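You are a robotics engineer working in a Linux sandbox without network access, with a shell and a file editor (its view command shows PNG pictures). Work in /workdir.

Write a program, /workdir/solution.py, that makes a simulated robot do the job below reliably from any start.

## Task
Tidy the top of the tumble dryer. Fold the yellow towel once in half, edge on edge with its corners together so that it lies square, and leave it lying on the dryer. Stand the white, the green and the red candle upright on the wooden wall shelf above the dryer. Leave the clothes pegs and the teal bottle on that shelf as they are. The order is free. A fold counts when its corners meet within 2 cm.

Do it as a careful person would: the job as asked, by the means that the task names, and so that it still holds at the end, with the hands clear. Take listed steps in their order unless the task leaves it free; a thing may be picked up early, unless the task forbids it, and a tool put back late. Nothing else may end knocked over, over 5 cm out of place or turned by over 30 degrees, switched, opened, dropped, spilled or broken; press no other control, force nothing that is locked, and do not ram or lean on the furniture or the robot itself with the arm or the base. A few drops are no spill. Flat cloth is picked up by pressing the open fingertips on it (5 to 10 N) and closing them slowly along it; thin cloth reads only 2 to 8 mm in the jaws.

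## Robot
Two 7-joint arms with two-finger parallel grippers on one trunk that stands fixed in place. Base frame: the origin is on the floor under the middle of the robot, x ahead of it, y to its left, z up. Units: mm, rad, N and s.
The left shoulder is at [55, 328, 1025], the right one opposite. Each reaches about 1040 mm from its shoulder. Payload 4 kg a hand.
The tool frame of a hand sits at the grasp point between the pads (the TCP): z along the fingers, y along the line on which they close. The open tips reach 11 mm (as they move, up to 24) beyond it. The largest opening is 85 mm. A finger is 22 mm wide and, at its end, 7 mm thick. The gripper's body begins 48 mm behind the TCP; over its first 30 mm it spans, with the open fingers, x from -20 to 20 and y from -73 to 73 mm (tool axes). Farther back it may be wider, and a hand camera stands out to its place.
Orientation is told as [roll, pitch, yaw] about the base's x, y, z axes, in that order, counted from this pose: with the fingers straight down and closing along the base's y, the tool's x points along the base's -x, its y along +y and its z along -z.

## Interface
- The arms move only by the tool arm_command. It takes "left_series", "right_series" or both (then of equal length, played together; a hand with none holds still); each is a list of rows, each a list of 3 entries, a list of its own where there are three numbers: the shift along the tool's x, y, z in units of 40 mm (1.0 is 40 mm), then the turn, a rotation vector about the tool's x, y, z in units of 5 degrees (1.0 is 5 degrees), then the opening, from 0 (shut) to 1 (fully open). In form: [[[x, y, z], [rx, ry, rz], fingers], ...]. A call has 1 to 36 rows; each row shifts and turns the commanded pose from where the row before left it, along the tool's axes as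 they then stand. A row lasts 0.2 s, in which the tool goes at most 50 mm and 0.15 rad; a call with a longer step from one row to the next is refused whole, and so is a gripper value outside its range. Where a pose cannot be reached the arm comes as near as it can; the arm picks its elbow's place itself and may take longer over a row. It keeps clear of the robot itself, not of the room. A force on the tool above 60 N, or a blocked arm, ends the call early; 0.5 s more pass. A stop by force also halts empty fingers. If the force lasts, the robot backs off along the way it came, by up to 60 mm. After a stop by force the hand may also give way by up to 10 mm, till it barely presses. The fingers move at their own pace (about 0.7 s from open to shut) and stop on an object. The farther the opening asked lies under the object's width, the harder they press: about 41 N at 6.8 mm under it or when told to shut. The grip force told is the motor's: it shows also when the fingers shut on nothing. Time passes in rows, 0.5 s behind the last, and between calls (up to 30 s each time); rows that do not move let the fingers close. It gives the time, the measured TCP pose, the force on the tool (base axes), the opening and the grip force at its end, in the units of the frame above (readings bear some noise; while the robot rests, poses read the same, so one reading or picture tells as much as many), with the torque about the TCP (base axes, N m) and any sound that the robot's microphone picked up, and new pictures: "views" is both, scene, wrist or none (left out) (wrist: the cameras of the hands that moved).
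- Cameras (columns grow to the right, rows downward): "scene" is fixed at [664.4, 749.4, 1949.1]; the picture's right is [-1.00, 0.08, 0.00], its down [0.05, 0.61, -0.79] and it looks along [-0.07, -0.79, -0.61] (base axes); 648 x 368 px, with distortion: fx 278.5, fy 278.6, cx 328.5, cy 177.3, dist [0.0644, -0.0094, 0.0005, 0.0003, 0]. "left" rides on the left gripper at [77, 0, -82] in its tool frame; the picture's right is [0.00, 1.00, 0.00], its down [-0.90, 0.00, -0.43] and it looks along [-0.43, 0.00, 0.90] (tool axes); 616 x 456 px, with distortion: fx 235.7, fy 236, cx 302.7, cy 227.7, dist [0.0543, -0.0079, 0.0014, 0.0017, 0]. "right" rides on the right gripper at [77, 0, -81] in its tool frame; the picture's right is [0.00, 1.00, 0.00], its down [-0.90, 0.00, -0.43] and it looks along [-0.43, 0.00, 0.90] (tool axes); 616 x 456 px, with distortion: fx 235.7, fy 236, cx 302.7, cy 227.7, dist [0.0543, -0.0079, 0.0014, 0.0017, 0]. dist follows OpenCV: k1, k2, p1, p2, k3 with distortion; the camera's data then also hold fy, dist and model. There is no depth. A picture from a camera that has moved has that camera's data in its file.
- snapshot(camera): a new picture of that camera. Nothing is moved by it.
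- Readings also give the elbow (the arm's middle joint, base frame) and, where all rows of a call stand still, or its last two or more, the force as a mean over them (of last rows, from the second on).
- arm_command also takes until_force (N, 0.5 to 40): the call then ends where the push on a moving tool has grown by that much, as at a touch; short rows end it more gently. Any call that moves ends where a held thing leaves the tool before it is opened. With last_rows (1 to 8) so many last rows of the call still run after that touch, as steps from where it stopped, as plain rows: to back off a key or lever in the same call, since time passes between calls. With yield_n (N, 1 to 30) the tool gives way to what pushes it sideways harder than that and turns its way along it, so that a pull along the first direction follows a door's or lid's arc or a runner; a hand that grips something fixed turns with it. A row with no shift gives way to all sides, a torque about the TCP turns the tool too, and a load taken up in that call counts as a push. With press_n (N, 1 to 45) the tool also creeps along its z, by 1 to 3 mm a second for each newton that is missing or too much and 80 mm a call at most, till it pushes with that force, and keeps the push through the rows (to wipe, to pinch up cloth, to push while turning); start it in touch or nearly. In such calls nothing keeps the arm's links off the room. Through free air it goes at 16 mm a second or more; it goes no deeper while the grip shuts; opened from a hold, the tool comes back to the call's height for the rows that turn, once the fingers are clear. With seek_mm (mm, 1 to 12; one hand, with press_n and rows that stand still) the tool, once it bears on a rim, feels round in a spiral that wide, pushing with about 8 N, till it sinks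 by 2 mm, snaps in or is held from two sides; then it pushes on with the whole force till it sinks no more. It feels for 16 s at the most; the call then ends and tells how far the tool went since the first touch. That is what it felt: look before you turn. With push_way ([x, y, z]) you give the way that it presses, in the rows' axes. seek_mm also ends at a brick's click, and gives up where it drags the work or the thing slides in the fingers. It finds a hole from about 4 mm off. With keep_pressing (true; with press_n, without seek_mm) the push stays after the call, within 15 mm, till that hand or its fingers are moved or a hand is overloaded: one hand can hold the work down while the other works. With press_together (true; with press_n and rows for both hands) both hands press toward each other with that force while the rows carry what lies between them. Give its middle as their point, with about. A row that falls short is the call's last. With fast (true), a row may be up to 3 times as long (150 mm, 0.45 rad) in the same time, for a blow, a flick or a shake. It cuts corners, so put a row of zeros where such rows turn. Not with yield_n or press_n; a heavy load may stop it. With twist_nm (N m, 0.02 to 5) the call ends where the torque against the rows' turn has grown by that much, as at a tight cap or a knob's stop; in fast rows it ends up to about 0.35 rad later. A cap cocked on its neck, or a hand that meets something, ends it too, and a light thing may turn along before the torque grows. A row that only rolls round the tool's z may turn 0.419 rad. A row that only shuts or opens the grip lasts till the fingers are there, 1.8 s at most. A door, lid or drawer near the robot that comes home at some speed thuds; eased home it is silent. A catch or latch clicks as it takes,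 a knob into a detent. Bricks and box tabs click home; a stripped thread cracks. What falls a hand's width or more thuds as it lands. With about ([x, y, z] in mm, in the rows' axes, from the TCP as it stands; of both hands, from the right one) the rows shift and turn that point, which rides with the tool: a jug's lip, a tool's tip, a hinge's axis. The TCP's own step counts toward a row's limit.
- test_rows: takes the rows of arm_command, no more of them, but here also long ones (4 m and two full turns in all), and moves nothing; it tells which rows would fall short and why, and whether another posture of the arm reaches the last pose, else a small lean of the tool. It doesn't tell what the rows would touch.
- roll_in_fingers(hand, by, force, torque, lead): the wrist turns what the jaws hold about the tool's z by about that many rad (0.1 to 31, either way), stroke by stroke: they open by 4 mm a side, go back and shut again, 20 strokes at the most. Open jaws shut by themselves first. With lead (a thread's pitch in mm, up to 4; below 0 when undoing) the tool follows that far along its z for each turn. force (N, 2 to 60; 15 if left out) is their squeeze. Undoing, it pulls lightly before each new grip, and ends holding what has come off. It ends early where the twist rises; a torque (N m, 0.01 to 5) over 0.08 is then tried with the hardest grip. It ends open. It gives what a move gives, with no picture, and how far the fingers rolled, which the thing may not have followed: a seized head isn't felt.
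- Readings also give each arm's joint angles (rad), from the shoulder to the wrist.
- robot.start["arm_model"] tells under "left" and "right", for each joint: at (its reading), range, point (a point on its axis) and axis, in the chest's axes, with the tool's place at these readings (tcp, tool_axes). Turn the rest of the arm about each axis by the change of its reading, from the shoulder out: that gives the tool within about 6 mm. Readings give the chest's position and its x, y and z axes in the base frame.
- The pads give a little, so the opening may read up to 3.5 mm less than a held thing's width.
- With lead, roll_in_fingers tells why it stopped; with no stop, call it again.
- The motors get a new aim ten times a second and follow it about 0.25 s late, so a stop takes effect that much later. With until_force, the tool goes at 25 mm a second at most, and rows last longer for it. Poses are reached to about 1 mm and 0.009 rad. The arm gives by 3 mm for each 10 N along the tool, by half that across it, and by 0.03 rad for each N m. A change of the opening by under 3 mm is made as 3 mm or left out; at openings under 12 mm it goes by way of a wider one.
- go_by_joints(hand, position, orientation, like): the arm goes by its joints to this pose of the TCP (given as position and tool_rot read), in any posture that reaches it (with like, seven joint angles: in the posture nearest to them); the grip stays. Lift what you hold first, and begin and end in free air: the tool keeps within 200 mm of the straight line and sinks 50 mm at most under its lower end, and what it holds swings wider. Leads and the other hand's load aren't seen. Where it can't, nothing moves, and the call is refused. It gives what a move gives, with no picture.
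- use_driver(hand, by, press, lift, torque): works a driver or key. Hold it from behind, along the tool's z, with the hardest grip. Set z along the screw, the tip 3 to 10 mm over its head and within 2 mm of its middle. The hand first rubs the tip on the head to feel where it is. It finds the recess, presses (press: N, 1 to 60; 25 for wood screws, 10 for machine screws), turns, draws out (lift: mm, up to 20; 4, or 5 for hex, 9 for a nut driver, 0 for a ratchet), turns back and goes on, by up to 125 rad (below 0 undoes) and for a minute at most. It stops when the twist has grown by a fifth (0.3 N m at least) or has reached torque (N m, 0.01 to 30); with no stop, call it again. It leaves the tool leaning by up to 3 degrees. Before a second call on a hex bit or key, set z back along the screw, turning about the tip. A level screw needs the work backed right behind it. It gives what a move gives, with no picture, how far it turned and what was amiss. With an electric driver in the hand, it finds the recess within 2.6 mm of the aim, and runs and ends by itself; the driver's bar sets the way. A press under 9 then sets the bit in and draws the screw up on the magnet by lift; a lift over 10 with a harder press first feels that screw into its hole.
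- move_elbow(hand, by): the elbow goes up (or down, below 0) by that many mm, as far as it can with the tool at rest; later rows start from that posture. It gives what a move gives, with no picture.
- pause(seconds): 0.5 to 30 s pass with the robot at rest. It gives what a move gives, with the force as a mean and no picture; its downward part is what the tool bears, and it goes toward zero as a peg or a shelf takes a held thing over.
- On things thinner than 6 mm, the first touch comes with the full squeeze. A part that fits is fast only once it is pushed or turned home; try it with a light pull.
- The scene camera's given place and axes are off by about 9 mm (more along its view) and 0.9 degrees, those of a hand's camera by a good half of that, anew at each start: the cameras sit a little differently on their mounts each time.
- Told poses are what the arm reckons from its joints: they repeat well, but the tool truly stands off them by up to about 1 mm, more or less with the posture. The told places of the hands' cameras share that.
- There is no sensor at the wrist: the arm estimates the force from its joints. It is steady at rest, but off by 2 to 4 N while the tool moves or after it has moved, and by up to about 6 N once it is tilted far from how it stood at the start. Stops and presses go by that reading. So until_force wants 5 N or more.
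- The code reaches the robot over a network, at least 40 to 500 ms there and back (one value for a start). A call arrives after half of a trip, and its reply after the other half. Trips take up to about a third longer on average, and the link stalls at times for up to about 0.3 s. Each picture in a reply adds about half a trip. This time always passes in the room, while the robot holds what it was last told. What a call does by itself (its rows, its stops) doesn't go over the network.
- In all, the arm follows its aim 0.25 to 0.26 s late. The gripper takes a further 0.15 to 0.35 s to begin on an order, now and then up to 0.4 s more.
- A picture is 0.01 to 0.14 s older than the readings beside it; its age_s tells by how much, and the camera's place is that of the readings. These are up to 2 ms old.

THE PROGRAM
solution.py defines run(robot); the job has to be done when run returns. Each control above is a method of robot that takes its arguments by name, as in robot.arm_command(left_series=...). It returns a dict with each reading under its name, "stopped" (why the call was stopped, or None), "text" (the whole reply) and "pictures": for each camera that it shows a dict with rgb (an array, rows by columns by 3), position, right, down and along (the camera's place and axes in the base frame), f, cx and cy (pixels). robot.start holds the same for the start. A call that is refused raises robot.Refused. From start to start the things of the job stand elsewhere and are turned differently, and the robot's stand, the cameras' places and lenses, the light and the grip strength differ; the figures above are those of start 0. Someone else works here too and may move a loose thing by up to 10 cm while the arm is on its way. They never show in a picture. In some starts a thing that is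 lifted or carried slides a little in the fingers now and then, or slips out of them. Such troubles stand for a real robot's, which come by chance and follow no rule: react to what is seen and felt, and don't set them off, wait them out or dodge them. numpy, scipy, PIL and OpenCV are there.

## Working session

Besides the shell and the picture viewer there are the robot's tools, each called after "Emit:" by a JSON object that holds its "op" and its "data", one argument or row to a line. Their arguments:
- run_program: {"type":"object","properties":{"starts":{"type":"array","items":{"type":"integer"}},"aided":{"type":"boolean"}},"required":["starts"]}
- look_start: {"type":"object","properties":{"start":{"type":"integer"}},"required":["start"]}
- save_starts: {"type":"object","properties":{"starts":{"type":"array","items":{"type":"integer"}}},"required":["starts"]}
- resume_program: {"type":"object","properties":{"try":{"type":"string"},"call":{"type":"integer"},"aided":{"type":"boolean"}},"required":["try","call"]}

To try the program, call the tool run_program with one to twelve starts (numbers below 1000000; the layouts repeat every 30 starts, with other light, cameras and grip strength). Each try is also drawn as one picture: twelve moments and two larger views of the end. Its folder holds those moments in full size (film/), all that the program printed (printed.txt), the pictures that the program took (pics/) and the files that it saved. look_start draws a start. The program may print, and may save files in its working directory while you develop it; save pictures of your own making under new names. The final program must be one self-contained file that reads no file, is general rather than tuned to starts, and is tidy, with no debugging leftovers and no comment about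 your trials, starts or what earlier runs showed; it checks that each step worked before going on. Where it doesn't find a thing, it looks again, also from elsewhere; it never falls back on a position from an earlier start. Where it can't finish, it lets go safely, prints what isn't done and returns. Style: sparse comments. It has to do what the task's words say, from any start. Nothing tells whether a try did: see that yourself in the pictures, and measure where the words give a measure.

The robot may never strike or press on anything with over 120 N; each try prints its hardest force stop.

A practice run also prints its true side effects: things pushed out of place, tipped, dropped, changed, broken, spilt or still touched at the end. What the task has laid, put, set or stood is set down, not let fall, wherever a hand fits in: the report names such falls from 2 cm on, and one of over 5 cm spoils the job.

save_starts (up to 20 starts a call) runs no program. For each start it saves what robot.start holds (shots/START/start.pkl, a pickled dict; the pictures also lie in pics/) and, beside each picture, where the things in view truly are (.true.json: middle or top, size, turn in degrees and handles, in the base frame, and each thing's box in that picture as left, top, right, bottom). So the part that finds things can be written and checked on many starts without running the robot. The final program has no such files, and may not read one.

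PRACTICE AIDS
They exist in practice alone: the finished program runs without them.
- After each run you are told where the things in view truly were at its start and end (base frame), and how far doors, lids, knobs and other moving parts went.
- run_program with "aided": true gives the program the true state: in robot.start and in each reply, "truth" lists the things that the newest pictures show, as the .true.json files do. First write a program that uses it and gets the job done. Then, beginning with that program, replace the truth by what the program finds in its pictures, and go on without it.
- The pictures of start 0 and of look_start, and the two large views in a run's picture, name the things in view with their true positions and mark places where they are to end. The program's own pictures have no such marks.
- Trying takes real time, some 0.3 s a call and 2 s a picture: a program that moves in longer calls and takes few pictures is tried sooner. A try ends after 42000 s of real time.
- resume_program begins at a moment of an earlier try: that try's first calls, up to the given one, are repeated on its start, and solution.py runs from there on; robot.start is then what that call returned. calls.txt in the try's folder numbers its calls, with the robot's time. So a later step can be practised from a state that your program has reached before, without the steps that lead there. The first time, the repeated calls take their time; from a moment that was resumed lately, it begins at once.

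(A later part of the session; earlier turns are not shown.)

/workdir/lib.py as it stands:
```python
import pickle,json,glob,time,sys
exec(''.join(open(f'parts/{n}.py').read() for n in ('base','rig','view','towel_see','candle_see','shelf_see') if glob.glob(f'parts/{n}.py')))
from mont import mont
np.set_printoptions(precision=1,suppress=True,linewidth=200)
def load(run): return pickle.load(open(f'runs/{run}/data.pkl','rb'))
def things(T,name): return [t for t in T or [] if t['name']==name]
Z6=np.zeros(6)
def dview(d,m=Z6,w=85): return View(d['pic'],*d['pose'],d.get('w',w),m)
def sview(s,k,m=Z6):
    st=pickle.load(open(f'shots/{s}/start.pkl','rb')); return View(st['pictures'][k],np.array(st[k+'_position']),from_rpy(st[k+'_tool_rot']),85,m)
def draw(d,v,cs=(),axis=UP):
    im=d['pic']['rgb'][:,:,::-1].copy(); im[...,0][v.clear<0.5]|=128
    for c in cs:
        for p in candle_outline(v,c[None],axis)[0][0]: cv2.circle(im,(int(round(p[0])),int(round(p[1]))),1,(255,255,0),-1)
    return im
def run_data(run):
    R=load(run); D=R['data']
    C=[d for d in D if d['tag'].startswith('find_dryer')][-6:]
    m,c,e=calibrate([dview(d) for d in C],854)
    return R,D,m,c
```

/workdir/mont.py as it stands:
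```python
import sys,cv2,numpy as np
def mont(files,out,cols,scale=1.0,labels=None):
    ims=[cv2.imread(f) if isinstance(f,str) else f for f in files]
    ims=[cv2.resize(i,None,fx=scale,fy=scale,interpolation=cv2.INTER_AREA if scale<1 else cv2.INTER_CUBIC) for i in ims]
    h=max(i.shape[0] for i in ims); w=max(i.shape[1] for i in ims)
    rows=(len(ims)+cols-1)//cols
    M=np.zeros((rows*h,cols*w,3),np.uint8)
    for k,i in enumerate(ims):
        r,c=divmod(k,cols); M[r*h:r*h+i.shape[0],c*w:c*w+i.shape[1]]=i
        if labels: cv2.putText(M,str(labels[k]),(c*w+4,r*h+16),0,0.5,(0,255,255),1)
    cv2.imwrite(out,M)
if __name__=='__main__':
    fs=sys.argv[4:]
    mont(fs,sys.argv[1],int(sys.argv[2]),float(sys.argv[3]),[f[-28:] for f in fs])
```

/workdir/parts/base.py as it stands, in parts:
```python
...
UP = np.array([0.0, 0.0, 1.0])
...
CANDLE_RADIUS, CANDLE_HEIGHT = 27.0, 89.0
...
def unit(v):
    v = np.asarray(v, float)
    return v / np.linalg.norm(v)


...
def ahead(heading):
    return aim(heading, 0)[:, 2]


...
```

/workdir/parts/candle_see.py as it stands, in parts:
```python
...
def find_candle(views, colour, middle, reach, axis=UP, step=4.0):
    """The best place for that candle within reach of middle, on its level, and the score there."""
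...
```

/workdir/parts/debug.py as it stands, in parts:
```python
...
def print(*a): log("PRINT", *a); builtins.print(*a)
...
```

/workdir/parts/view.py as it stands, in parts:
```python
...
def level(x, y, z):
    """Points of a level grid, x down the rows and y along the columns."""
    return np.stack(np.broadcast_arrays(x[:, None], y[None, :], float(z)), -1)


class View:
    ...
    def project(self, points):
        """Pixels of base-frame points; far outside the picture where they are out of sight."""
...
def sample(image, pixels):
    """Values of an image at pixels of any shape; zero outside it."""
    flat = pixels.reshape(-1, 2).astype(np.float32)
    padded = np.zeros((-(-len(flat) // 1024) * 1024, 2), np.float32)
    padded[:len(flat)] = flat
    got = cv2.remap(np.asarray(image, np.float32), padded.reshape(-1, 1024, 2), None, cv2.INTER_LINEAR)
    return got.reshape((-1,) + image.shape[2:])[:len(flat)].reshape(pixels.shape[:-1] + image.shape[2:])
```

View /workdir/v/a.png

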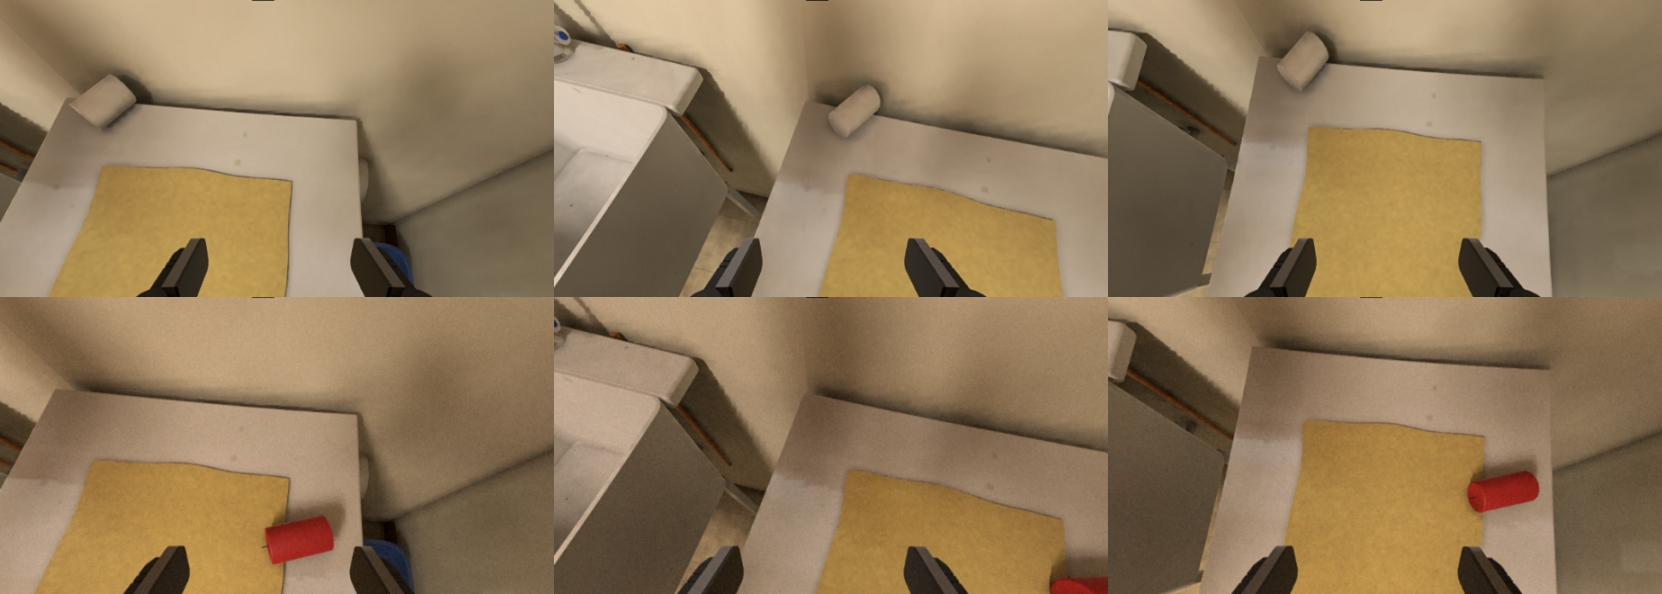

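```bash
cd /workdir && cat >> parts/candle_see.py <<'E'


def find_lying(views, colour, middle, reach, headings=np.arange(0, 180, 12), step=6.0):
    """Centre, axis and score of that candle on its side."""
    centre, score, heading = max(((*find_candle(views, colour, middle, reach, ahead(h), step), h) for h in headings),
                                 key=lambda fit: fit[1])
    if step > 3:
        return find_lying(views, colour, centre, 6, heading + np.arange(-10, 11, 2), 3.0)
    return centre, ahead(heading), score


def wick_sign(views, centre, axis):
    """Above 0 where the wick is at the end that axis points to, below 0 at the other; 0 where no end is seen."""
    verdict = 0.0
    for view in views:
        side = np.sign((view.origin - centre) @ axis)
        face = centre + side * CANDLE_HEIGHT / 2 * axis
        stem = face + side * np.linspace(2, 8, 5)[:, None] * axis
        if side * unit(view.origin - face) @ axis < 0.12 or sample(view.clear, view.project(stem)).min() < 0.5:
            continue
        thin = cv2.morphologyEx(view.light, cv2.MORPH_BLACKHAT, np.ones((7, 7), np.uint8))
        shifts = level(np.arange(-5.0, 6), np.arange(-5.0, 6), 0).reshape(-1, 1, 3)[..., :2]
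        darkness = sample(thin, view.project(stem) + shifts).mean(1).max()
        log("wick", side, darkness)
        verdict += side * np.clip(darkness - 0.2, -0.15, 0.3)
    return verdict
E
cat >> lib.py <<'E'
def log(*a): print(*[round(float(x),2) if isinstance(x,(float,np.floating)) else x for x in a])
E
cat > t10.py <<'E'
from lib import *
for s,col in ((2,'white'),(10,'red'),(5,'white'),(24,'red'),(42,'green')):
    R_,D,m,c=run_data(f'012_start{s}'); mid=c.mean(0)-4*UP
    S=[d for d in D if 'survey_candles' in d['tag']]
    for Sd in ([S[-3:]] if s in(2,10) else [S[:3],S[-3:]]):
        V=[dview(d,m) for d in Sd]
        t=time.time(); up=find_candle(V,col,mid+[40,0,44.5],340); ly=find_lying(V,col,mid+[40,0,27],340)
        print(s,col,up,ly,[(t['centre'],t['tilt']) for t in things(Sd[0]['truth'],'pillar candle') if t['centre'][2]<1000],round(time.time()-t,1))
        if s in (2,10): print(wick_sign(V,ly[0],ly[1]))
E
python t10.py
```

```text
2 white (array([525.6, 124.2, 893.8]), 0.3448600471019745) (array([836.2, 119.2, 876.3]), array([-0.9,  0.5,  0. ]), 0.765507698059082) [([839.0, 119.0, 877.0], 90)] 4.6
wick 1.0 0.13
wick 1.0 0.14
-0.13406310975551605
10 red (array([ 598.8, -245. ,  894.6]), 0.5129147171974182) (array([ 605.8, -260.8,  877.1]), array([-0.3,  1. ,  0. ]), 0.732570469379425) [([607.0, -261.0, 879.0], 88)] 1.6
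wick 1.0 0.65
wick 1.0 0.34
0.4398793429136276
5 white (array([771.2, 197.2, 894.9]), 0.6459221243858337) (array([ 807.9, -220. ,  877.4]), array([0.1, 1. , 0. ]), 0.4017132520675659) [([773.0, 200.0, 894.0], 0), ([774.0, -287.0, 894.0], 0), ([787.0, -119.0, 894.0], 0)] 4.6
5 white (array([533.2, 120.5, 894.9]), 0.31834182143211365) (array([441.9, 265.5, 877.4]), array([0.9, 0.4, 0. ]), 0.41016560792922974) [([787.0, -119.0, 894.0], 0)] 4.8
24 red (array([ 800.4, -445.3,  896.1]), 0.5552076101303101) (array([ 822.4, -462. ,  878.6]), array([-0.8,  0.6,  0. ]), 0.35401591658592224) [([828.0, -29.0, 894.0], 0), ([707.0, -402.0, 894.0], 0), ([800.0, -444.0, 894.0], 0)] 1.6
24 red (array([406.4, -27.3, 896.1]), 0.003360402537509799) (array([399.4,  -6. , 878.6]), array([-0.3,  1. ,  0. ]), 0.007633941248059273) [([828.0, -29.0, 894.0], 0)] 1.5
42 green (array([838.9, -88.8, 895.3]), 0.5452809929847717) (array([856.5, -96. , 877.8]), array([-0.9,  0.4,  0. ]), 0.164179727435112) [([762.0, -145.0, 894.0], 0), ([840.0, -88.0, 894.0], 0), ([844.0, -374.0, 894.0], 0)] 1.7
42 green (array([388.9, 153.2, 895.3]), 0.007491405587643385) (array([373. , 144.5, 877.8]), array([0.9, 0.4, 0. ]), 0.025498850271105766) [([844.0, -374.0, 894.0], 0)] 1.7
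```

```bash
cd /workdir && cat build.py && cat parts/base.py parts/rig.py parts/view.py
```

```text
import sys,re
s=''.join(open(f'parts/{n}.py').read() for n in ('base','rig','view','towel_see','candle_see','shelf_see','job'))
if len(sys.argv)>1 and sys.argv[1]=='final': s=re.sub(r'^ *log\(.*\n','',s,flags=re.M)
else: s+=open('parts/debug.py').read()
compile(s,'solution.py','exec'); open('solution.py','w').write(s); print(len(s.splitlines()),'lines')
"""Stands three candles on the wall shelf, then folds the towel on the dryer in half."""
import cv2
import numpy as np
from scipy.optimize import least_squares
from scipy.spatial.transform import Rotation

UP = np.array([0.0, 0.0, 1.0])
DOWN = np.diag([-1.0, 1.0, -1.0])
SIDES = ("left", "right")
OPEN = 85.0
NEAREST, FARTHEST = 255.0, 722.0  # wrist from shoulder
DRYER_HEIGHT = 850.0  # the standard one; refined from the pictures
COLOURS = ("red", "green", "white")
CANDLE_RADIUS, CANDLE_HEIGHT = 27.0, 89.0
GRIP_HEIGHT, GRIP_DIP = 56.0, 3.0
RELEASE = 70.0
SHUT_TIP = 24.0  # shut fingertips beyond the TCP
CLOTH, BOARD = 4.0, 22.0  # thickness


class Trouble(Exception):
    """A step did not work."""


def unit(v):
    v = np.asarray(v, float)
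    return v / np.linalg.norm(v)


def turn(vector):
    return Rotation.from_rotvec(vector).as_matrix()


def turn_of(matrix):
    return Rotation.from_matrix(matrix).as_rotvec()


def from_rpy(rpy):
    return Rotation.from_euler("xyz", rpy).as_matrix() @ DOWN


def to_rpy(axes):
    return Rotation.from_matrix(axes @ DOWN).as_euler("xyz")


def aim(heading, dip, roll=0.0):
    """Tool axes with the fingers along heading, dip below level, and the camera on top (degrees)."""
    h, d = np.radians([heading, dip])
    z = np.array([np.cos(h) * np.cos(d), np.sin(h) * np.cos(d), -np.sin(d)])
    y = np.array([np.sin(h), -np.cos(h), 0.0])
    return np.column_stack([np.cross(y, z), y, z]) @ turn([0, 0, np.radians(roll)])


def ahead(heading):
    return aim(heading, 0)[:, 2]


def at_height(point, z):
    return np.array([point[0], point[1], z], float)


class Chain:
    """Kinematics of one arm in the base frame."""

    def __init__(self, start, side):
        model = start["arm_model"][side]
        chest = np.array(start["chest axes"], float).T
        origin = np.array(start["chest position"], float)
        self.at = np.array(model["at"])
        self.limit = np.array(model["range"])
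        self.point = np.array(model["point"]) @ chest.T + origin
        self.axis = np.array([unit(chest @ a) for a in model["axis"]])
        self.tcp = chest @ model["tcp"] + origin
        self.axes = Rotation.from_matrix(chest @ np.array(model["tool_axes"]).T).as_matrix()
        self.shoulder = self.point[1]
        self.upper, self.fore, self.hand = np.linalg.norm(np.diff([*self.point[1::2], self.tcp], axis=0), axis=1)

    def forward(self, q):
        rot, shift = np.eye(3), np.zeros(3)
        points, axes = [], []
        for p, a, step in zip(self.point, self.axis, turn(self.axis * (q - self.at)[:, None])):
            points.append(rot @ p + shift)
            axes.append(rot @ a)
            shift = shift + rot @ (p - step @ p)
            rot = rot @ step
        return rot @ self.tcp + shift, rot @ self.axes, np.array(points), np.array(axes)

    def heading(self, point):
        """Direction from the shoulder to a point, in degrees."""
        return np.degrees(np.arctan2(point[..., 1] - self.shoulder[1], point[..., 0] - self.shoulder[0]))

    def stretch(self, tcp, along):
        return np.linalg.norm(tcp - self.hand * along - self.shoulder, axis=-1)

    def posture(self, tcp, axes):
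        """Joint angles for a tool pose with the elbow up, or None."""
        reach = self.stretch(tcp, axes[:, 2])
        if not NEAREST <= reach <= FARTHEST:
            return None
        x, y, z = tcp - self.hand * axes[:, 2] - self.shoulder
        bend = np.arccos((reach ** 2 - self.upper ** 2 - self.fore ** 2) / (2 * self.upper * self.fore))
        lift = np.arctan2(np.hypot(x, y), z) - np.arctan2(self.fore * np.sin(bend), self.upper + self.fore * np.cos(bend))
        seed = np.array([np.arctan2(y, x) * self.axis[0, 2], lift, 0, bend, 0, np.arccos(axes[2, 2]) - lift - bend, 0])
        q = seed
        for step in range(60):
            p, r, points, spins = self.forward(q)
            error = np.r_[(tcp - p) / 300, turn_of(axes @ r.T)]
            if np.abs(error).max() < 2e-3 and step > 3:
                return q
            jacobian = np.vstack([np.cross(spins, p - points).T / 300, spins.T])
            inverse = jacobian.T @ np.linalg.inv(jacobian @ jacobian.T + 2e-3 * np.eye(6))
            move = inverse @ error + (0.3 if step < 20 else 0) * (np.eye(7) - inverse @ jacobian) @ (seed - q)
            q = np.clip(q + move * min(1.0, 0.4 / np.abs(move).max()), self.limit[:, 0] + 0.1, self.limit[:, 1] - 0.1)
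        return None


class Rig:
    """The robot's controls, with every move checked."""

    def __init__(self, robot):
        self.robot = robot
        self.state = robot.start
        self.chain = {side: Chain(robot.start, side) for side in SIDES}
        self.opening = dict.fromkeys(SIDES, OPEN)
        self.mount = np.zeros(6)

    def pose(self, side):
        return np.array(self.state[side + "_position"], float), from_rpy(self.state[side + "_tool_rot"])

    def width(self, side):
        return self.state[side + "_gripper_width"]

    def call(self, control, **arguments):
        try:
            self.state = getattr(self.robot, control)(**arguments)
        except self.robot.Refused as refusal:
            raise Trouble(f"{control} was refused: {refusal}") from None
        return self.state["stopped"]

    def look(self):
        """A new view from the right hand."""
        picture = self.robot.snapshot(camera="right")["pictures"]["right"]
        return View(picture, *self.pose("right"), self.width("right"), self.mount)

    def swing(self, side, tcp, axes):
        """Goes by the joints into the posture with the elbow up; only for free air."""
        q = self.chain[side].posture(tcp, axes)
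        if q is None:
            raise Trouble(f"the {side} arm does not reach {np.round(tcp)}")
        stopped = self.call("go_by_joints", hand=side, position=[float(v) for v in tcp],
                            orientation=to_rpy(axes).tolist(), like=q.tolist())
        self.arrived(side, tcp, stopped)

    def arrived(self, side, tcp, stopped):
        if stopped:
            raise Trouble(stopped)
        if np.linalg.norm(self.pose(side)[0] - tcp) > 12:
            raise Trouble(f"the {side} hand fell short of {np.round(tcp)}")

    def move(self, step=40.0, counts=None, until_force=None, **ways):
        """Takes the hands in straight lines through their (tcp, axes) poses; True where a touch ended it."""
        poses = {side: [self.pose(side)] + list(way) for side, way in ways.items()}
        rows = {side: [] for side in ways}
        for k in range(len(next(iter(ways.values())))):
            legs = {side: (p[k + 1][0] - p[k][0], turn_of(p[k][1].T @ p[k + 1][1])) for side, p in poses.items()}
            needed = max(max(np.linalg.norm(shift) / step, np.linalg.norm(spin) / 0.13) for shift, spin in legs.values())
            count = max(int(np.ceil(needed)), counts[k] if counts else 1)
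            for side, (shift, spin) in legs.items():
                for i in range(count):
                    local = (poses[side][k][1] @ turn(spin * i / count)).T @ shift / count
                    rows[side].append([(local / 40).tolist(), (np.degrees(spin / count) / 5).tolist(),
                                       self.opening[side] / OPEN])
        options = {"until_force": until_force} if until_force else {}
        stopped = None
        for first in range(0, len(next(iter(rows.values()))), 36):
            stopped = self.call("arm_command", **{s + "_series": r[first:first + 36] for s, r in rows.items()}, **options)
            if stopped:
                break
        if until_force and stopped and "as was asked" in stopped:
            return True
        for side, way in ways.items():
            self.arrived(side, way[-1][0], stopped)
        return False

    def grip(self, sides, openings, **options):
        """Sets the fingers to one opening after the other, with the hands at rest."""
        rows = [[[0, 0, 0], [0, 0, 0], float(opening) / OPEN] for opening in openings]
        self.opening.update(dict.fromkeys(sides, float(openings[-1])))
        return self.call("arm_command", **{side + "_series": rows for side in sides}, **options)


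def grow(mask, size):
    return cv2.dilate(mask.astype(np.uint8), cv2.getStructuringElement(cv2.MORPH_ELLIPSE, (size, size))) > 0


def shrink(mask, size):
    return ~grow(~mask, size)


def level(x, y, z):
    """Points of a level grid, x down the rows and y along the columns."""
    return np.stack(np.broadcast_arrays(x[:, None], y[None, :], float(z)), -1)


class View:
    """One picture of a hand camera, with the pose and the opening of that hand."""

    def __init__(self, picture, tcp, axes, opening, mount):
        self.told_origin = np.array(picture["position"], float)
        self.told_axes = np.column_stack([picture[k] for k in ("right", "down", "along")])
        self.focal = np.array([picture["f"], picture.get("fy", picture["f"])])
        self.centre = np.array([picture["cx"], picture["cy"]])
        self.dist = np.array(picture.get("dist", np.zeros(5)), float)
        self.correct(mount)
        log = np.log(cv2.GaussianBlur(np.asarray(picture["rgb"], np.float32), (0, 0), 0.7) + 4)
        self.light = log.mean(2)
        self.bright = np.percentile(self.light, 80)
        self.red, self.yellow = log[..., 0] - log[..., 1], log[..., 1] - log[..., 2]
        pale = (np.abs(self.red - 0.12) < 0.25) & (np.abs(self.yellow - 0.12) < 0.26) & (self.light > self.bright - 0.4)
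        if pale.mean() > 0.02:
            self.red, self.yellow = self.red - np.median(self.red[pale]), self.yellow - np.median(self.yellow[pale])
        self.tones = np.dstack([self.light, self.red, self.yellow])
        self.clear = self.past_hand(tcp, axes, opening / 2)

    def past_hand(self, tcp, axes, half):
        """1 where the picture shows the room and not the hand."""
        tip = 26 - 0.006 * half ** 2
        blocks = [[(-25, 14, -45, 45, -75), (-25, 14, -35, 35, -50)]]
        for s in (1, -1):
            blocks.append([(-13, 13, s * (half - 1), s * (half + 9), tip), (-13, 13, s * (half - 1), s * (half + 15), tip - 45)])
            blocks.append([(-16, 16, s * (half - 1), s * (half + 20), tip - 40), (-20, 20, s * 22, s * (half + 42), -55)])
        clear = np.pad(np.ones(np.subtract(self.light.shape, 6), np.float32), 3)
        for block in blocks:
            corners = [(x, y, z) for *sides, z in block for x in sides[:2] for y in sides[2:]]
            pixels = self.project(tcp + np.array(corners) @ axes.T)
            cv2.fillConvexPoly(clear, cv2.convexHull(pixels[pixels[:, 0] > -1e3].astype(np.int32)), 0)
        return clear

    def correct(self, mount):
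        """Applies the mount's error: a shift and a turn in the camera's own axes."""
        self.origin = self.told_origin + self.told_axes @ mount[:3]
        self.axes = self.told_axes @ turn(mount[3:])

    def project(self, points):
        """Pixels of base-frame points; far outside the picture where they are out of sight."""
        c = (np.asarray(points, float) - self.origin) @ self.axes
        depth = np.maximum(c[..., 2], 1e-3)
        x, y = c[..., 0] / depth, c[..., 1] / depth
        k1, k2, p1, p2, k3 = self.dist
        r = np.minimum(x * x + y * y, 4.0)
        gain = 1 + r * (k1 + r * (k2 + r * k3))
        bent = np.stack([x * gain + 2 * p1 * x * y + p2 * (r + 2 * x * x),
                         y * gain + 2 * p2 * x * y + p1 * (r + 2 * y * y)], -1)
        return np.where((r < 4.0)[..., None], bent * self.focal + self.centre, -1e4)

    def on_level(self, pixels, z):
        k = np.array([[self.focal[0], 0, self.centre[0]], [0, self.focal[1], self.centre[1]], [0, 0, 1]])
        flat = cv2.undistortPointsIter(np.asarray(pixels, float).reshape(-1, 1, 2), k, self.dist, None, None,
                                       (cv2.TERM_CRITERIA_COUNT, 20, 0))[:, 0]
        rays = np.column_stack([flat, np.ones(len(flat))]) @ self.axes.T
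        return self.origin + rays * ((z - self.origin[2]) / rays[:, 2:])


def sample(image, pixels):
    """Values of an image at pixels of any shape; zero outside it."""
    flat = pixels.reshape(-1, 2).astype(np.float32)
    padded = np.zeros((-(-len(flat) // 1024) * 1024, 2), np.float32)
    padded[:len(flat)] = flat
    got = cv2.remap(np.asarray(image, np.float32), padded.reshape(-1, 1024, 2), None, cv2.INTER_LINEAR)
    return got.reshape((-1,) + image.shape[2:])[:len(flat)].reshape(pixels.shape[:-1] + image.shape[2:])
```

```bash
cd /workdir && cat parts/job.py parts/debug.py
```

```text
class Job:
    def __init__(self, robot):
        self.rig = Rig(robot)
        self.arm = self.rig.chain["right"]
        self.home = {side: self.rig.pose(side)[0] for side in SIDES}
        self.table = DRYER_HEIGHT
        self.middle = None
        self.shelf = None
        self.standing = {}
        self.folded = False

    # Looking

    def lookouts(self):
        """Poses of the right hand that overlook the dryer."""
        return [(self.middle + [-50, 0, 280], aim(5, 55)), (self.middle + [-10, 160, 235], aim(15, 45)),
                (self.middle + [10, -160, 235], aim(5, 45))]

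    def look_from(self, pose):
        self.rig.move(right=[pose])
        return self.rig.look()

    def find_dryer(self):
        """Finds the towel, and calibrates the camera and the dryer's height on its corners."""
        rig = self.rig
        rig.swing("left", self.home["left"], aim(0, 85))
        poses = [(np.array([520.0, y, self.table + 290]), aim(heading, 55)) for y, heading in ((-170, 8), (-400, -8), (50, 25))]
        rig.swing("right", *poses[0])
        for pose in poses + poses:
            outline = towel_outline(self.look_from(pose), self.table + CLOTH)
            if outline is None:
                continue
            self.middle = at_height((outline[0].min(0) + outline[0].max(0)) / 2, self.table)
            views = [self.look_from(pose) for pose in self.lookouts()]
            for roll, side in ((-90, -10), (0, -20), (90, -30)):
                tcp = self.middle + ([-60, side, 240] if roll else [-110, side, 250])
                rig.swing("right", tcp, aim(0, 85, roll))
                views.append(rig.look())
            rig.swing("right", *self.lookouts()[0])
            fit = calibrate(views, self.table + CLOTH)
            if fit and fit[2] < 0.8:
                rig.mount, self.table = fit[0], fit[1][0, 2] - CLOTH
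                self.middle = fit[1].mean(0) - CLOTH * UP
                return
        raise Trouble("the towel was not found")

    def map_shelf(self):
        """Looks at the shelf from high up, close to the robot."""
        for height in (535, 500, 570):
            views = []
            for heading in (22, 0, -22):
                tcp = self.arm.shoulder + 490 * ahead(heading) + height * UP
                views.append(self.look_from((tcp, aim(heading / 2, 18))))
            self.rig.move(right=[self.lookouts()[2]])
            z, agreement = shelf_height(views)
            if agreement > 0.4:
                self.shelf = Shelf(views, z)
                return
        raise Trouble("the shelf was not found")

    def survey_candles(self, colours):
        """Centres of those of these candles that stand on the dryer."""
        views = [self.look_from(pose) for pose in self.lookouts()[::-1]]
        found = {}
        for colour in colours:
            centre, score = find_candle(views, colour, self.middle + [40, 0, CANDLE_HEIGHT / 2], 340)
            log("survey", colour, centre, score)
            if score > (0.48 if colour == "white" else 0.3):
                found[colour] = centre
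        return found

    # Candles

    def hub(self, heading):
        return at_height(self.arm.shoulder + 585 * ahead(heading), self.table + 240), aim(heading, GRIP_DIP)

    def grasp_heading(self, centre, others):
        """The heading that reaches a candle with the most room beside the others, and that room."""
        tcp = at_height(centre, self.table + GRIP_HEIGHT)
        options = []
        for skew in range(-60, 61, 6):
            heading = self.arm.heading(tcp) + skew
            axes = aim(heading, GRIP_DIP)
            if any(self.arm.posture(p, axes) is None for p in (tcp, tcp - 45 * ahead(heading) + 90 * UP, tcp + 125 * UP)):
                continue
            swept = footprint(tcp, heading, OPEN)
            room = min([np.linalg.norm(swept - other[:2], axis=1).min() - CANDLE_RADIUS for other in others] + [25])
            options.append((room - abs(skew) / 5, heading))
        return max(options, default=(-np.inf, None))

    def pick(self, colour, centre, heading):
        """Takes a standing candle from the side; False where it is no longer there."""
        rig, axes = self.rig, aim(heading, GRIP_DIP)
        rig.swing("right", *self.hub(self.arm.heading(centre)))
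        tcp = at_height(centre, self.table + GRIP_HEIGHT)
        seen, score = find_candle([self.look_from((tcp - 45 * ahead(heading) + 90 * UP, axes))], colour, centre, 14, step=2.0)
        log("hover", colour, seen - centre, score)
        if score < 0.3 or np.linalg.norm(seen - centre) > 10:
            return False
        tcp = at_height(seen, tcp[2]) + 3 * ahead(heading)
        if rig.move(step=5, until_force=9, right=[(tcp - 25 * ahead(heading) + 20 * UP, axes), (tcp, axes)]):
            return False
        centre, score = find_candle([rig.look()], colour, seen, 14, step=2.0)
        log("in", colour, centre - seen, score)
        if score < 0.25 or np.any(np.abs((centre - seen) @ axes) > [12, 9, 12]):
            return False
        rig.grip(["right"], [62, 0, 0])
        if not self.holds_candle():
            return False
        rig.move(step=15, right=[(tcp + 20 * UP, axes)])
        rig.move(step=25, right=[(tcp + 125 * UP, axes)])
        return self.holds_candle()

    def holds_candle(self):
        return self.rig.opening["right"] == 0 and abs(self.rig.width("right") - 2 * CANDLE_RADIUS) < 7

    def set_down(self, place, axes, hang):
        """Lowers the held candle until it bears on what is under it, lets go and draws back."""
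        rig = self.rig
        rig.move(step=25, right=[(place + (hang + 14) * UP, axes)])
        if not rig.move(step=2, until_force=7, right=[(place + (GRIP_HEIGHT - 14) * UP, axes)]):
            raise Trouble("the candle did not touch down")
        tcp = rig.pose("right")[0]
        log("set", tcp - place, hang, rig.state["right_contact_force"])
        rig.grip(["right"], [RELEASE, RELEASE])
        rig.move(step=20, right=[(tcp - 60 * axes[:, 2], axes)])

    def shelve(self, colour, place, heading):
        """Carries the held candle up in front of the shelf, stands it at place and checks it."""
        rig, axes = self.rig, aim(heading, GRIP_DIP)
        entry = place - (place[0] - self.shelf.front + 75) / ahead(heading)[0] * ahead(heading) + (GRIP_HEIGHT + 45) * UP
        first, last = self.arm.heading(rig.pose("right")[0]), self.arm.heading(entry)
        turning = np.linspace(first, last, 2 + int(abs(last - first) / 15))[1:]
        rig.move(step=35, right=[self.hub(h) for h in turning] + [(entry - 90 * UP, aim(last, GRIP_DIP)), (entry, axes)])
        if not self.holds_candle():
            raise Trouble(f"the {colour} candle slipped out")
        hang, score = find_held(rig.look(), colour, rig.pose("right")[0])
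        log("held", colour, hang, score)
        hang = max(hang, GRIP_HEIGHT) if score > 0.25 else GRIP_HEIGHT + 20
        self.set_down(place, axes, hang)
        self.standing[colour] = None
        centre, score = find_candle([self.look_from((entry, axes))], colour, place + CANDLE_HEIGHT / 2 * UP, 20, step=2.0)
        log("stands", colour, centre - place, score)
        self.standing[colour] = centre if score > 0.35 else place

    def withdraw(self):
        """Brings the open right hand back over the dryer from wherever it is."""
        rig = self.rig
        tcp, axes = rig.pose("right")
        if rig.opening["right"] == 0:
            rig.grip(["right"], [RELEASE, RELEASE])
        if tcp[2] > self.table + 330:
            back = max(tcp[0] - self.shelf.front + 70, 0) / axes[0, 2]
            rig.move(right=[(tcp - back * axes[:, 2], axes)])
            rig.opening["right"] = OPEN
            rig.move(right=[self.lookouts()[2]])
        else:
            rig.move(step=25, right=[(at_height(tcp, max(tcp[2], self.table + 200)), axes)])
            rig.opening["right"] = OPEN
            rig.move(right=[self.hub(self.arm.heading(tcp))])
            rig.swing("right", *self.lookouts()[2])

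    def shelve_candles(self):
        self.map_shelf()
        for _ in range(7):
            wanted = [colour for colour in COLOURS if colour not in self.standing]
            if not wanted:
                return
            found = self.survey_candles(wanted)
            grasps = {colour: self.grasp_heading(centre, [c for c in found.values() if c is not centre])
                      for colour, centre in found.items()}
            colour = max(grasps, key=lambda c: grasps[c][0] - found[c][0] / 100, default=None)
            if colour is None or grasps[colour][1] is None:
                raise Trouble("no candle to take was seen")
            place, heading = self.shelf.choose_place(self.arm, list(self.standing.values()), len(wanted))
            log("plan", colour, grasps[colour], place, heading)
            try:
                if self.pick(colour, found[colour], grasps[colour][1]):
                    self.shelve(colour, place, heading)
                else:
                    print("Missed the", colour)
            except Trouble as trouble:
                print(f"With the {colour} candle: {trouble}")
            self.withdraw()

    # Towel

    def survey_towel(self):
        sightings = []
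        for pose in [(self.middle + [-70, -10, 270], aim(0, 65)), (self.middle + [-110, 50, 250], aim(0, 80)),
                     (self.middle + [-110, -70, 250], aim(0, 80))] + self.lookouts():
            sightings.append(towel_corners(self.look_from(pose), self.table + CLOTH))
            if (~np.isnan(sightings)).sum(0).min() >= 2:
                return np.nanmedian(sightings, 0)
        raise Trouble("the towel's corners were not seen")

    def cloth_pose(self, side, tip, heading, dip):
        """Pose with the shut fingertips at tip, closing along heading; leaning outward as far as the reach needs."""
        chain, sign = self.rig.chain[side], 1 if side == "left" else -1
        options = [aim(heading, dip, 90 * sign) @ turn([0, np.radians(lean), 0]) for lean in (0, 3, 6, 9, 12, 16, 20, 25, 30)]
        axes = next((a for a in options if chain.stretch(tip - SHUT_TIP * a[:, 2], a[:, 2]) < FARTHEST - 10), options[-1])
        return tip - SHUT_TIP * axes[:, 2], axes

    def fold_towel(self):
        rig = self.rig
        corners = self.survey_towel()
        log("towel", corners)
        near_left, near_right, far_right, far_left = corners - CLOTH * UP
        left, right = (near_left + far_left) / 2, (near_right + far_right) / 2
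        way = unit(unit(far_left + far_right - near_left - near_right) + unit(np.cross(left - right, UP)))
        across, half = np.cross(UP, way), np.linalg.norm(left - right) / 2 - 22
        heading = np.degrees(np.arctan2(way[1], way[0]))
        pinches = {side: (left + right) / 2 + 4 * way + sign * half * across for side, sign in zip(SIDES, (1, -1))}

        def poses(side, path):
            return [self.cloth_pose(side, pinches[side] + shift * way + height * UP, heading, dip) for shift, height, dip, _ in path]

        def follow(*path):
            rig.move(step=45, counts=[leg[3] for leg in path], **{side: poses(side, path) for side in SIDES})

        for side in SIDES[::-1]:
            rig.swing(side, *poses(side, [(0, 130, 90, 1)])[0])
        rig.opening.update(dict.fromkeys(SIDES, 58.0))
        follow((0, 50, 90, 3))
        log("again", towel_corners(rig.look(), self.table + CLOTH) - corners)
        follow((0, 4, 90, 4))
        rig.grip(SIDES, [58] * 6, press_n=7)
        rig.grip(SIDES, [*np.linspace(58, 0, 8)[1:], 0, 0], press_n=7)
        log("pinch", [rig.width(side) for side in SIDES], [rig.pose(side)[0] - pinches[side] for side in SIDES])
        follow((0, 40, 90, 3))
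        rig.look()
        follow((30, 135, 80, 5), (60, 185, 70, 3), (200, 185, 50, 6))
        rig.call("pause", seconds=1.0)
        rig.look()
        follow((190, 160, 50, 2), (130, 150, 55, 3), (70, 140, 58, 3), (20, 125, 60, 3), (-40, 70, 65, 4), (-90, 14, 70, 5))
        rig.grip(SIDES, [21, 21])
        rig.move(counts=[4, 3], **{side: [(tcp - 40 * axes[:, 2], axes), (tcp - 40 * axes[:, 2] + 130 * UP, axes)]
                                   for side in SIDES for tcp, axes in [rig.pose(side)]})
        rig.opening.update(dict.fromkeys(SIDES, OPEN))
        rig.move(left=[(self.home["left"], aim(0, 85, 60))], right=[(self.middle + [-30, -60, 230], aim(0, 85, -90))])
        self.look_from((self.middle + [-20, -60, 120], aim(0, 90, -90)))
        self.look_from((self.middle + [-70, -10, 200], aim(0, 65)))
        self.look_from((self.middle + [30, 0, 120], aim(0, 90)))
        self.folded = True


def run(robot):
    job = Job(robot)
    for step in (job.find_dryer, job.shelve_candles, job.fold_towel):
        try:
            step()
        except Trouble as trouble:
            print(f"{step.__name__}: {trouble}")


import builtins, pickle, time, sys, traceback
np.set_printoptions(precision=1, suppress=True, linewidth=220)
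_LOG = open("log.txt", "w")
_DATA = []
def _fmt(a): return round(float(a), 2) if isinstance(a, (float, np.floating)) else a
def log(*a): builtins.print(*map(_fmt, a), file=_LOG, flush=True)
def print(*a): log("PRINT", *a); builtins.print(*a)
def _truth(r):
    out = []
    for t in r.get("truth") or []:
        if t["name"] == "pillar candle": out.append((*[int(v) for v in t["centre"]], t["tilt"]))
        if t["name"] == "face towel": out.append([[int(v) for v in c] for c in t["own_corners"]] + [t["top_z"]])
    return out
class _Proxy:
    def __init__(s, r): s.r = r; s.start = r.start; s.Refused = r.Refused; s.last = r.start; s.n = 0
    def __getattr__(s, name):
        def f(**kw):
            s.n += 1
            who = ">".join(fr.name for fr in traceback.extract_stack()[:-1] if fr.name in vars(Job))
            try: r = getattr(s.r, name)(**kw)
            except s.Refused as e: log("#", s.n, who, name, "REFUSED", e); raise
            if name == "snapshot":
                k = kw["camera"]
                _DATA.append(dict(n=s.n, tag=who, cam=k, pic=r["pictures"][k], truth=r.get("truth"), w=s.last[k + "_gripper_width"],
                                  pose=(np.array(s.last[k + "_position"]), from_rpy(s.last[k + "_tool_rot"]))))
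                log("#", s.n, who, "PIC", len(_DATA) - 1, _truth(r))
            else:
                s.last = r
                ks = [k for k in SIDES if k + "_series" in kw or kw.get("hand") == k] or SIDES
                log("#", s.n, who, name[:5], r["time_s"], *[(r[k + "_position"], r[k + "_gripper_width"], r[k + "_contact_force"], np.round(r[k + "_joint angles"], 1).tolist()) for k in ks], r["stopped"] or "", _truth(r) if "fold" in who or r["stopped"] else "")
            return r
        return f
_run = run
def run(robot):
    t0 = time.time()
    try: _run(_Proxy(robot))
    except Exception: log(traceback.format_exc()); builtins.print(traceback.format_exc()[-400:])
    finally: pickle.dump(dict(start={k: v for k, v in robot.start.items()}, data=_DATA), open("data.pkl", "wb")); log("real", time.time() - t0)
```

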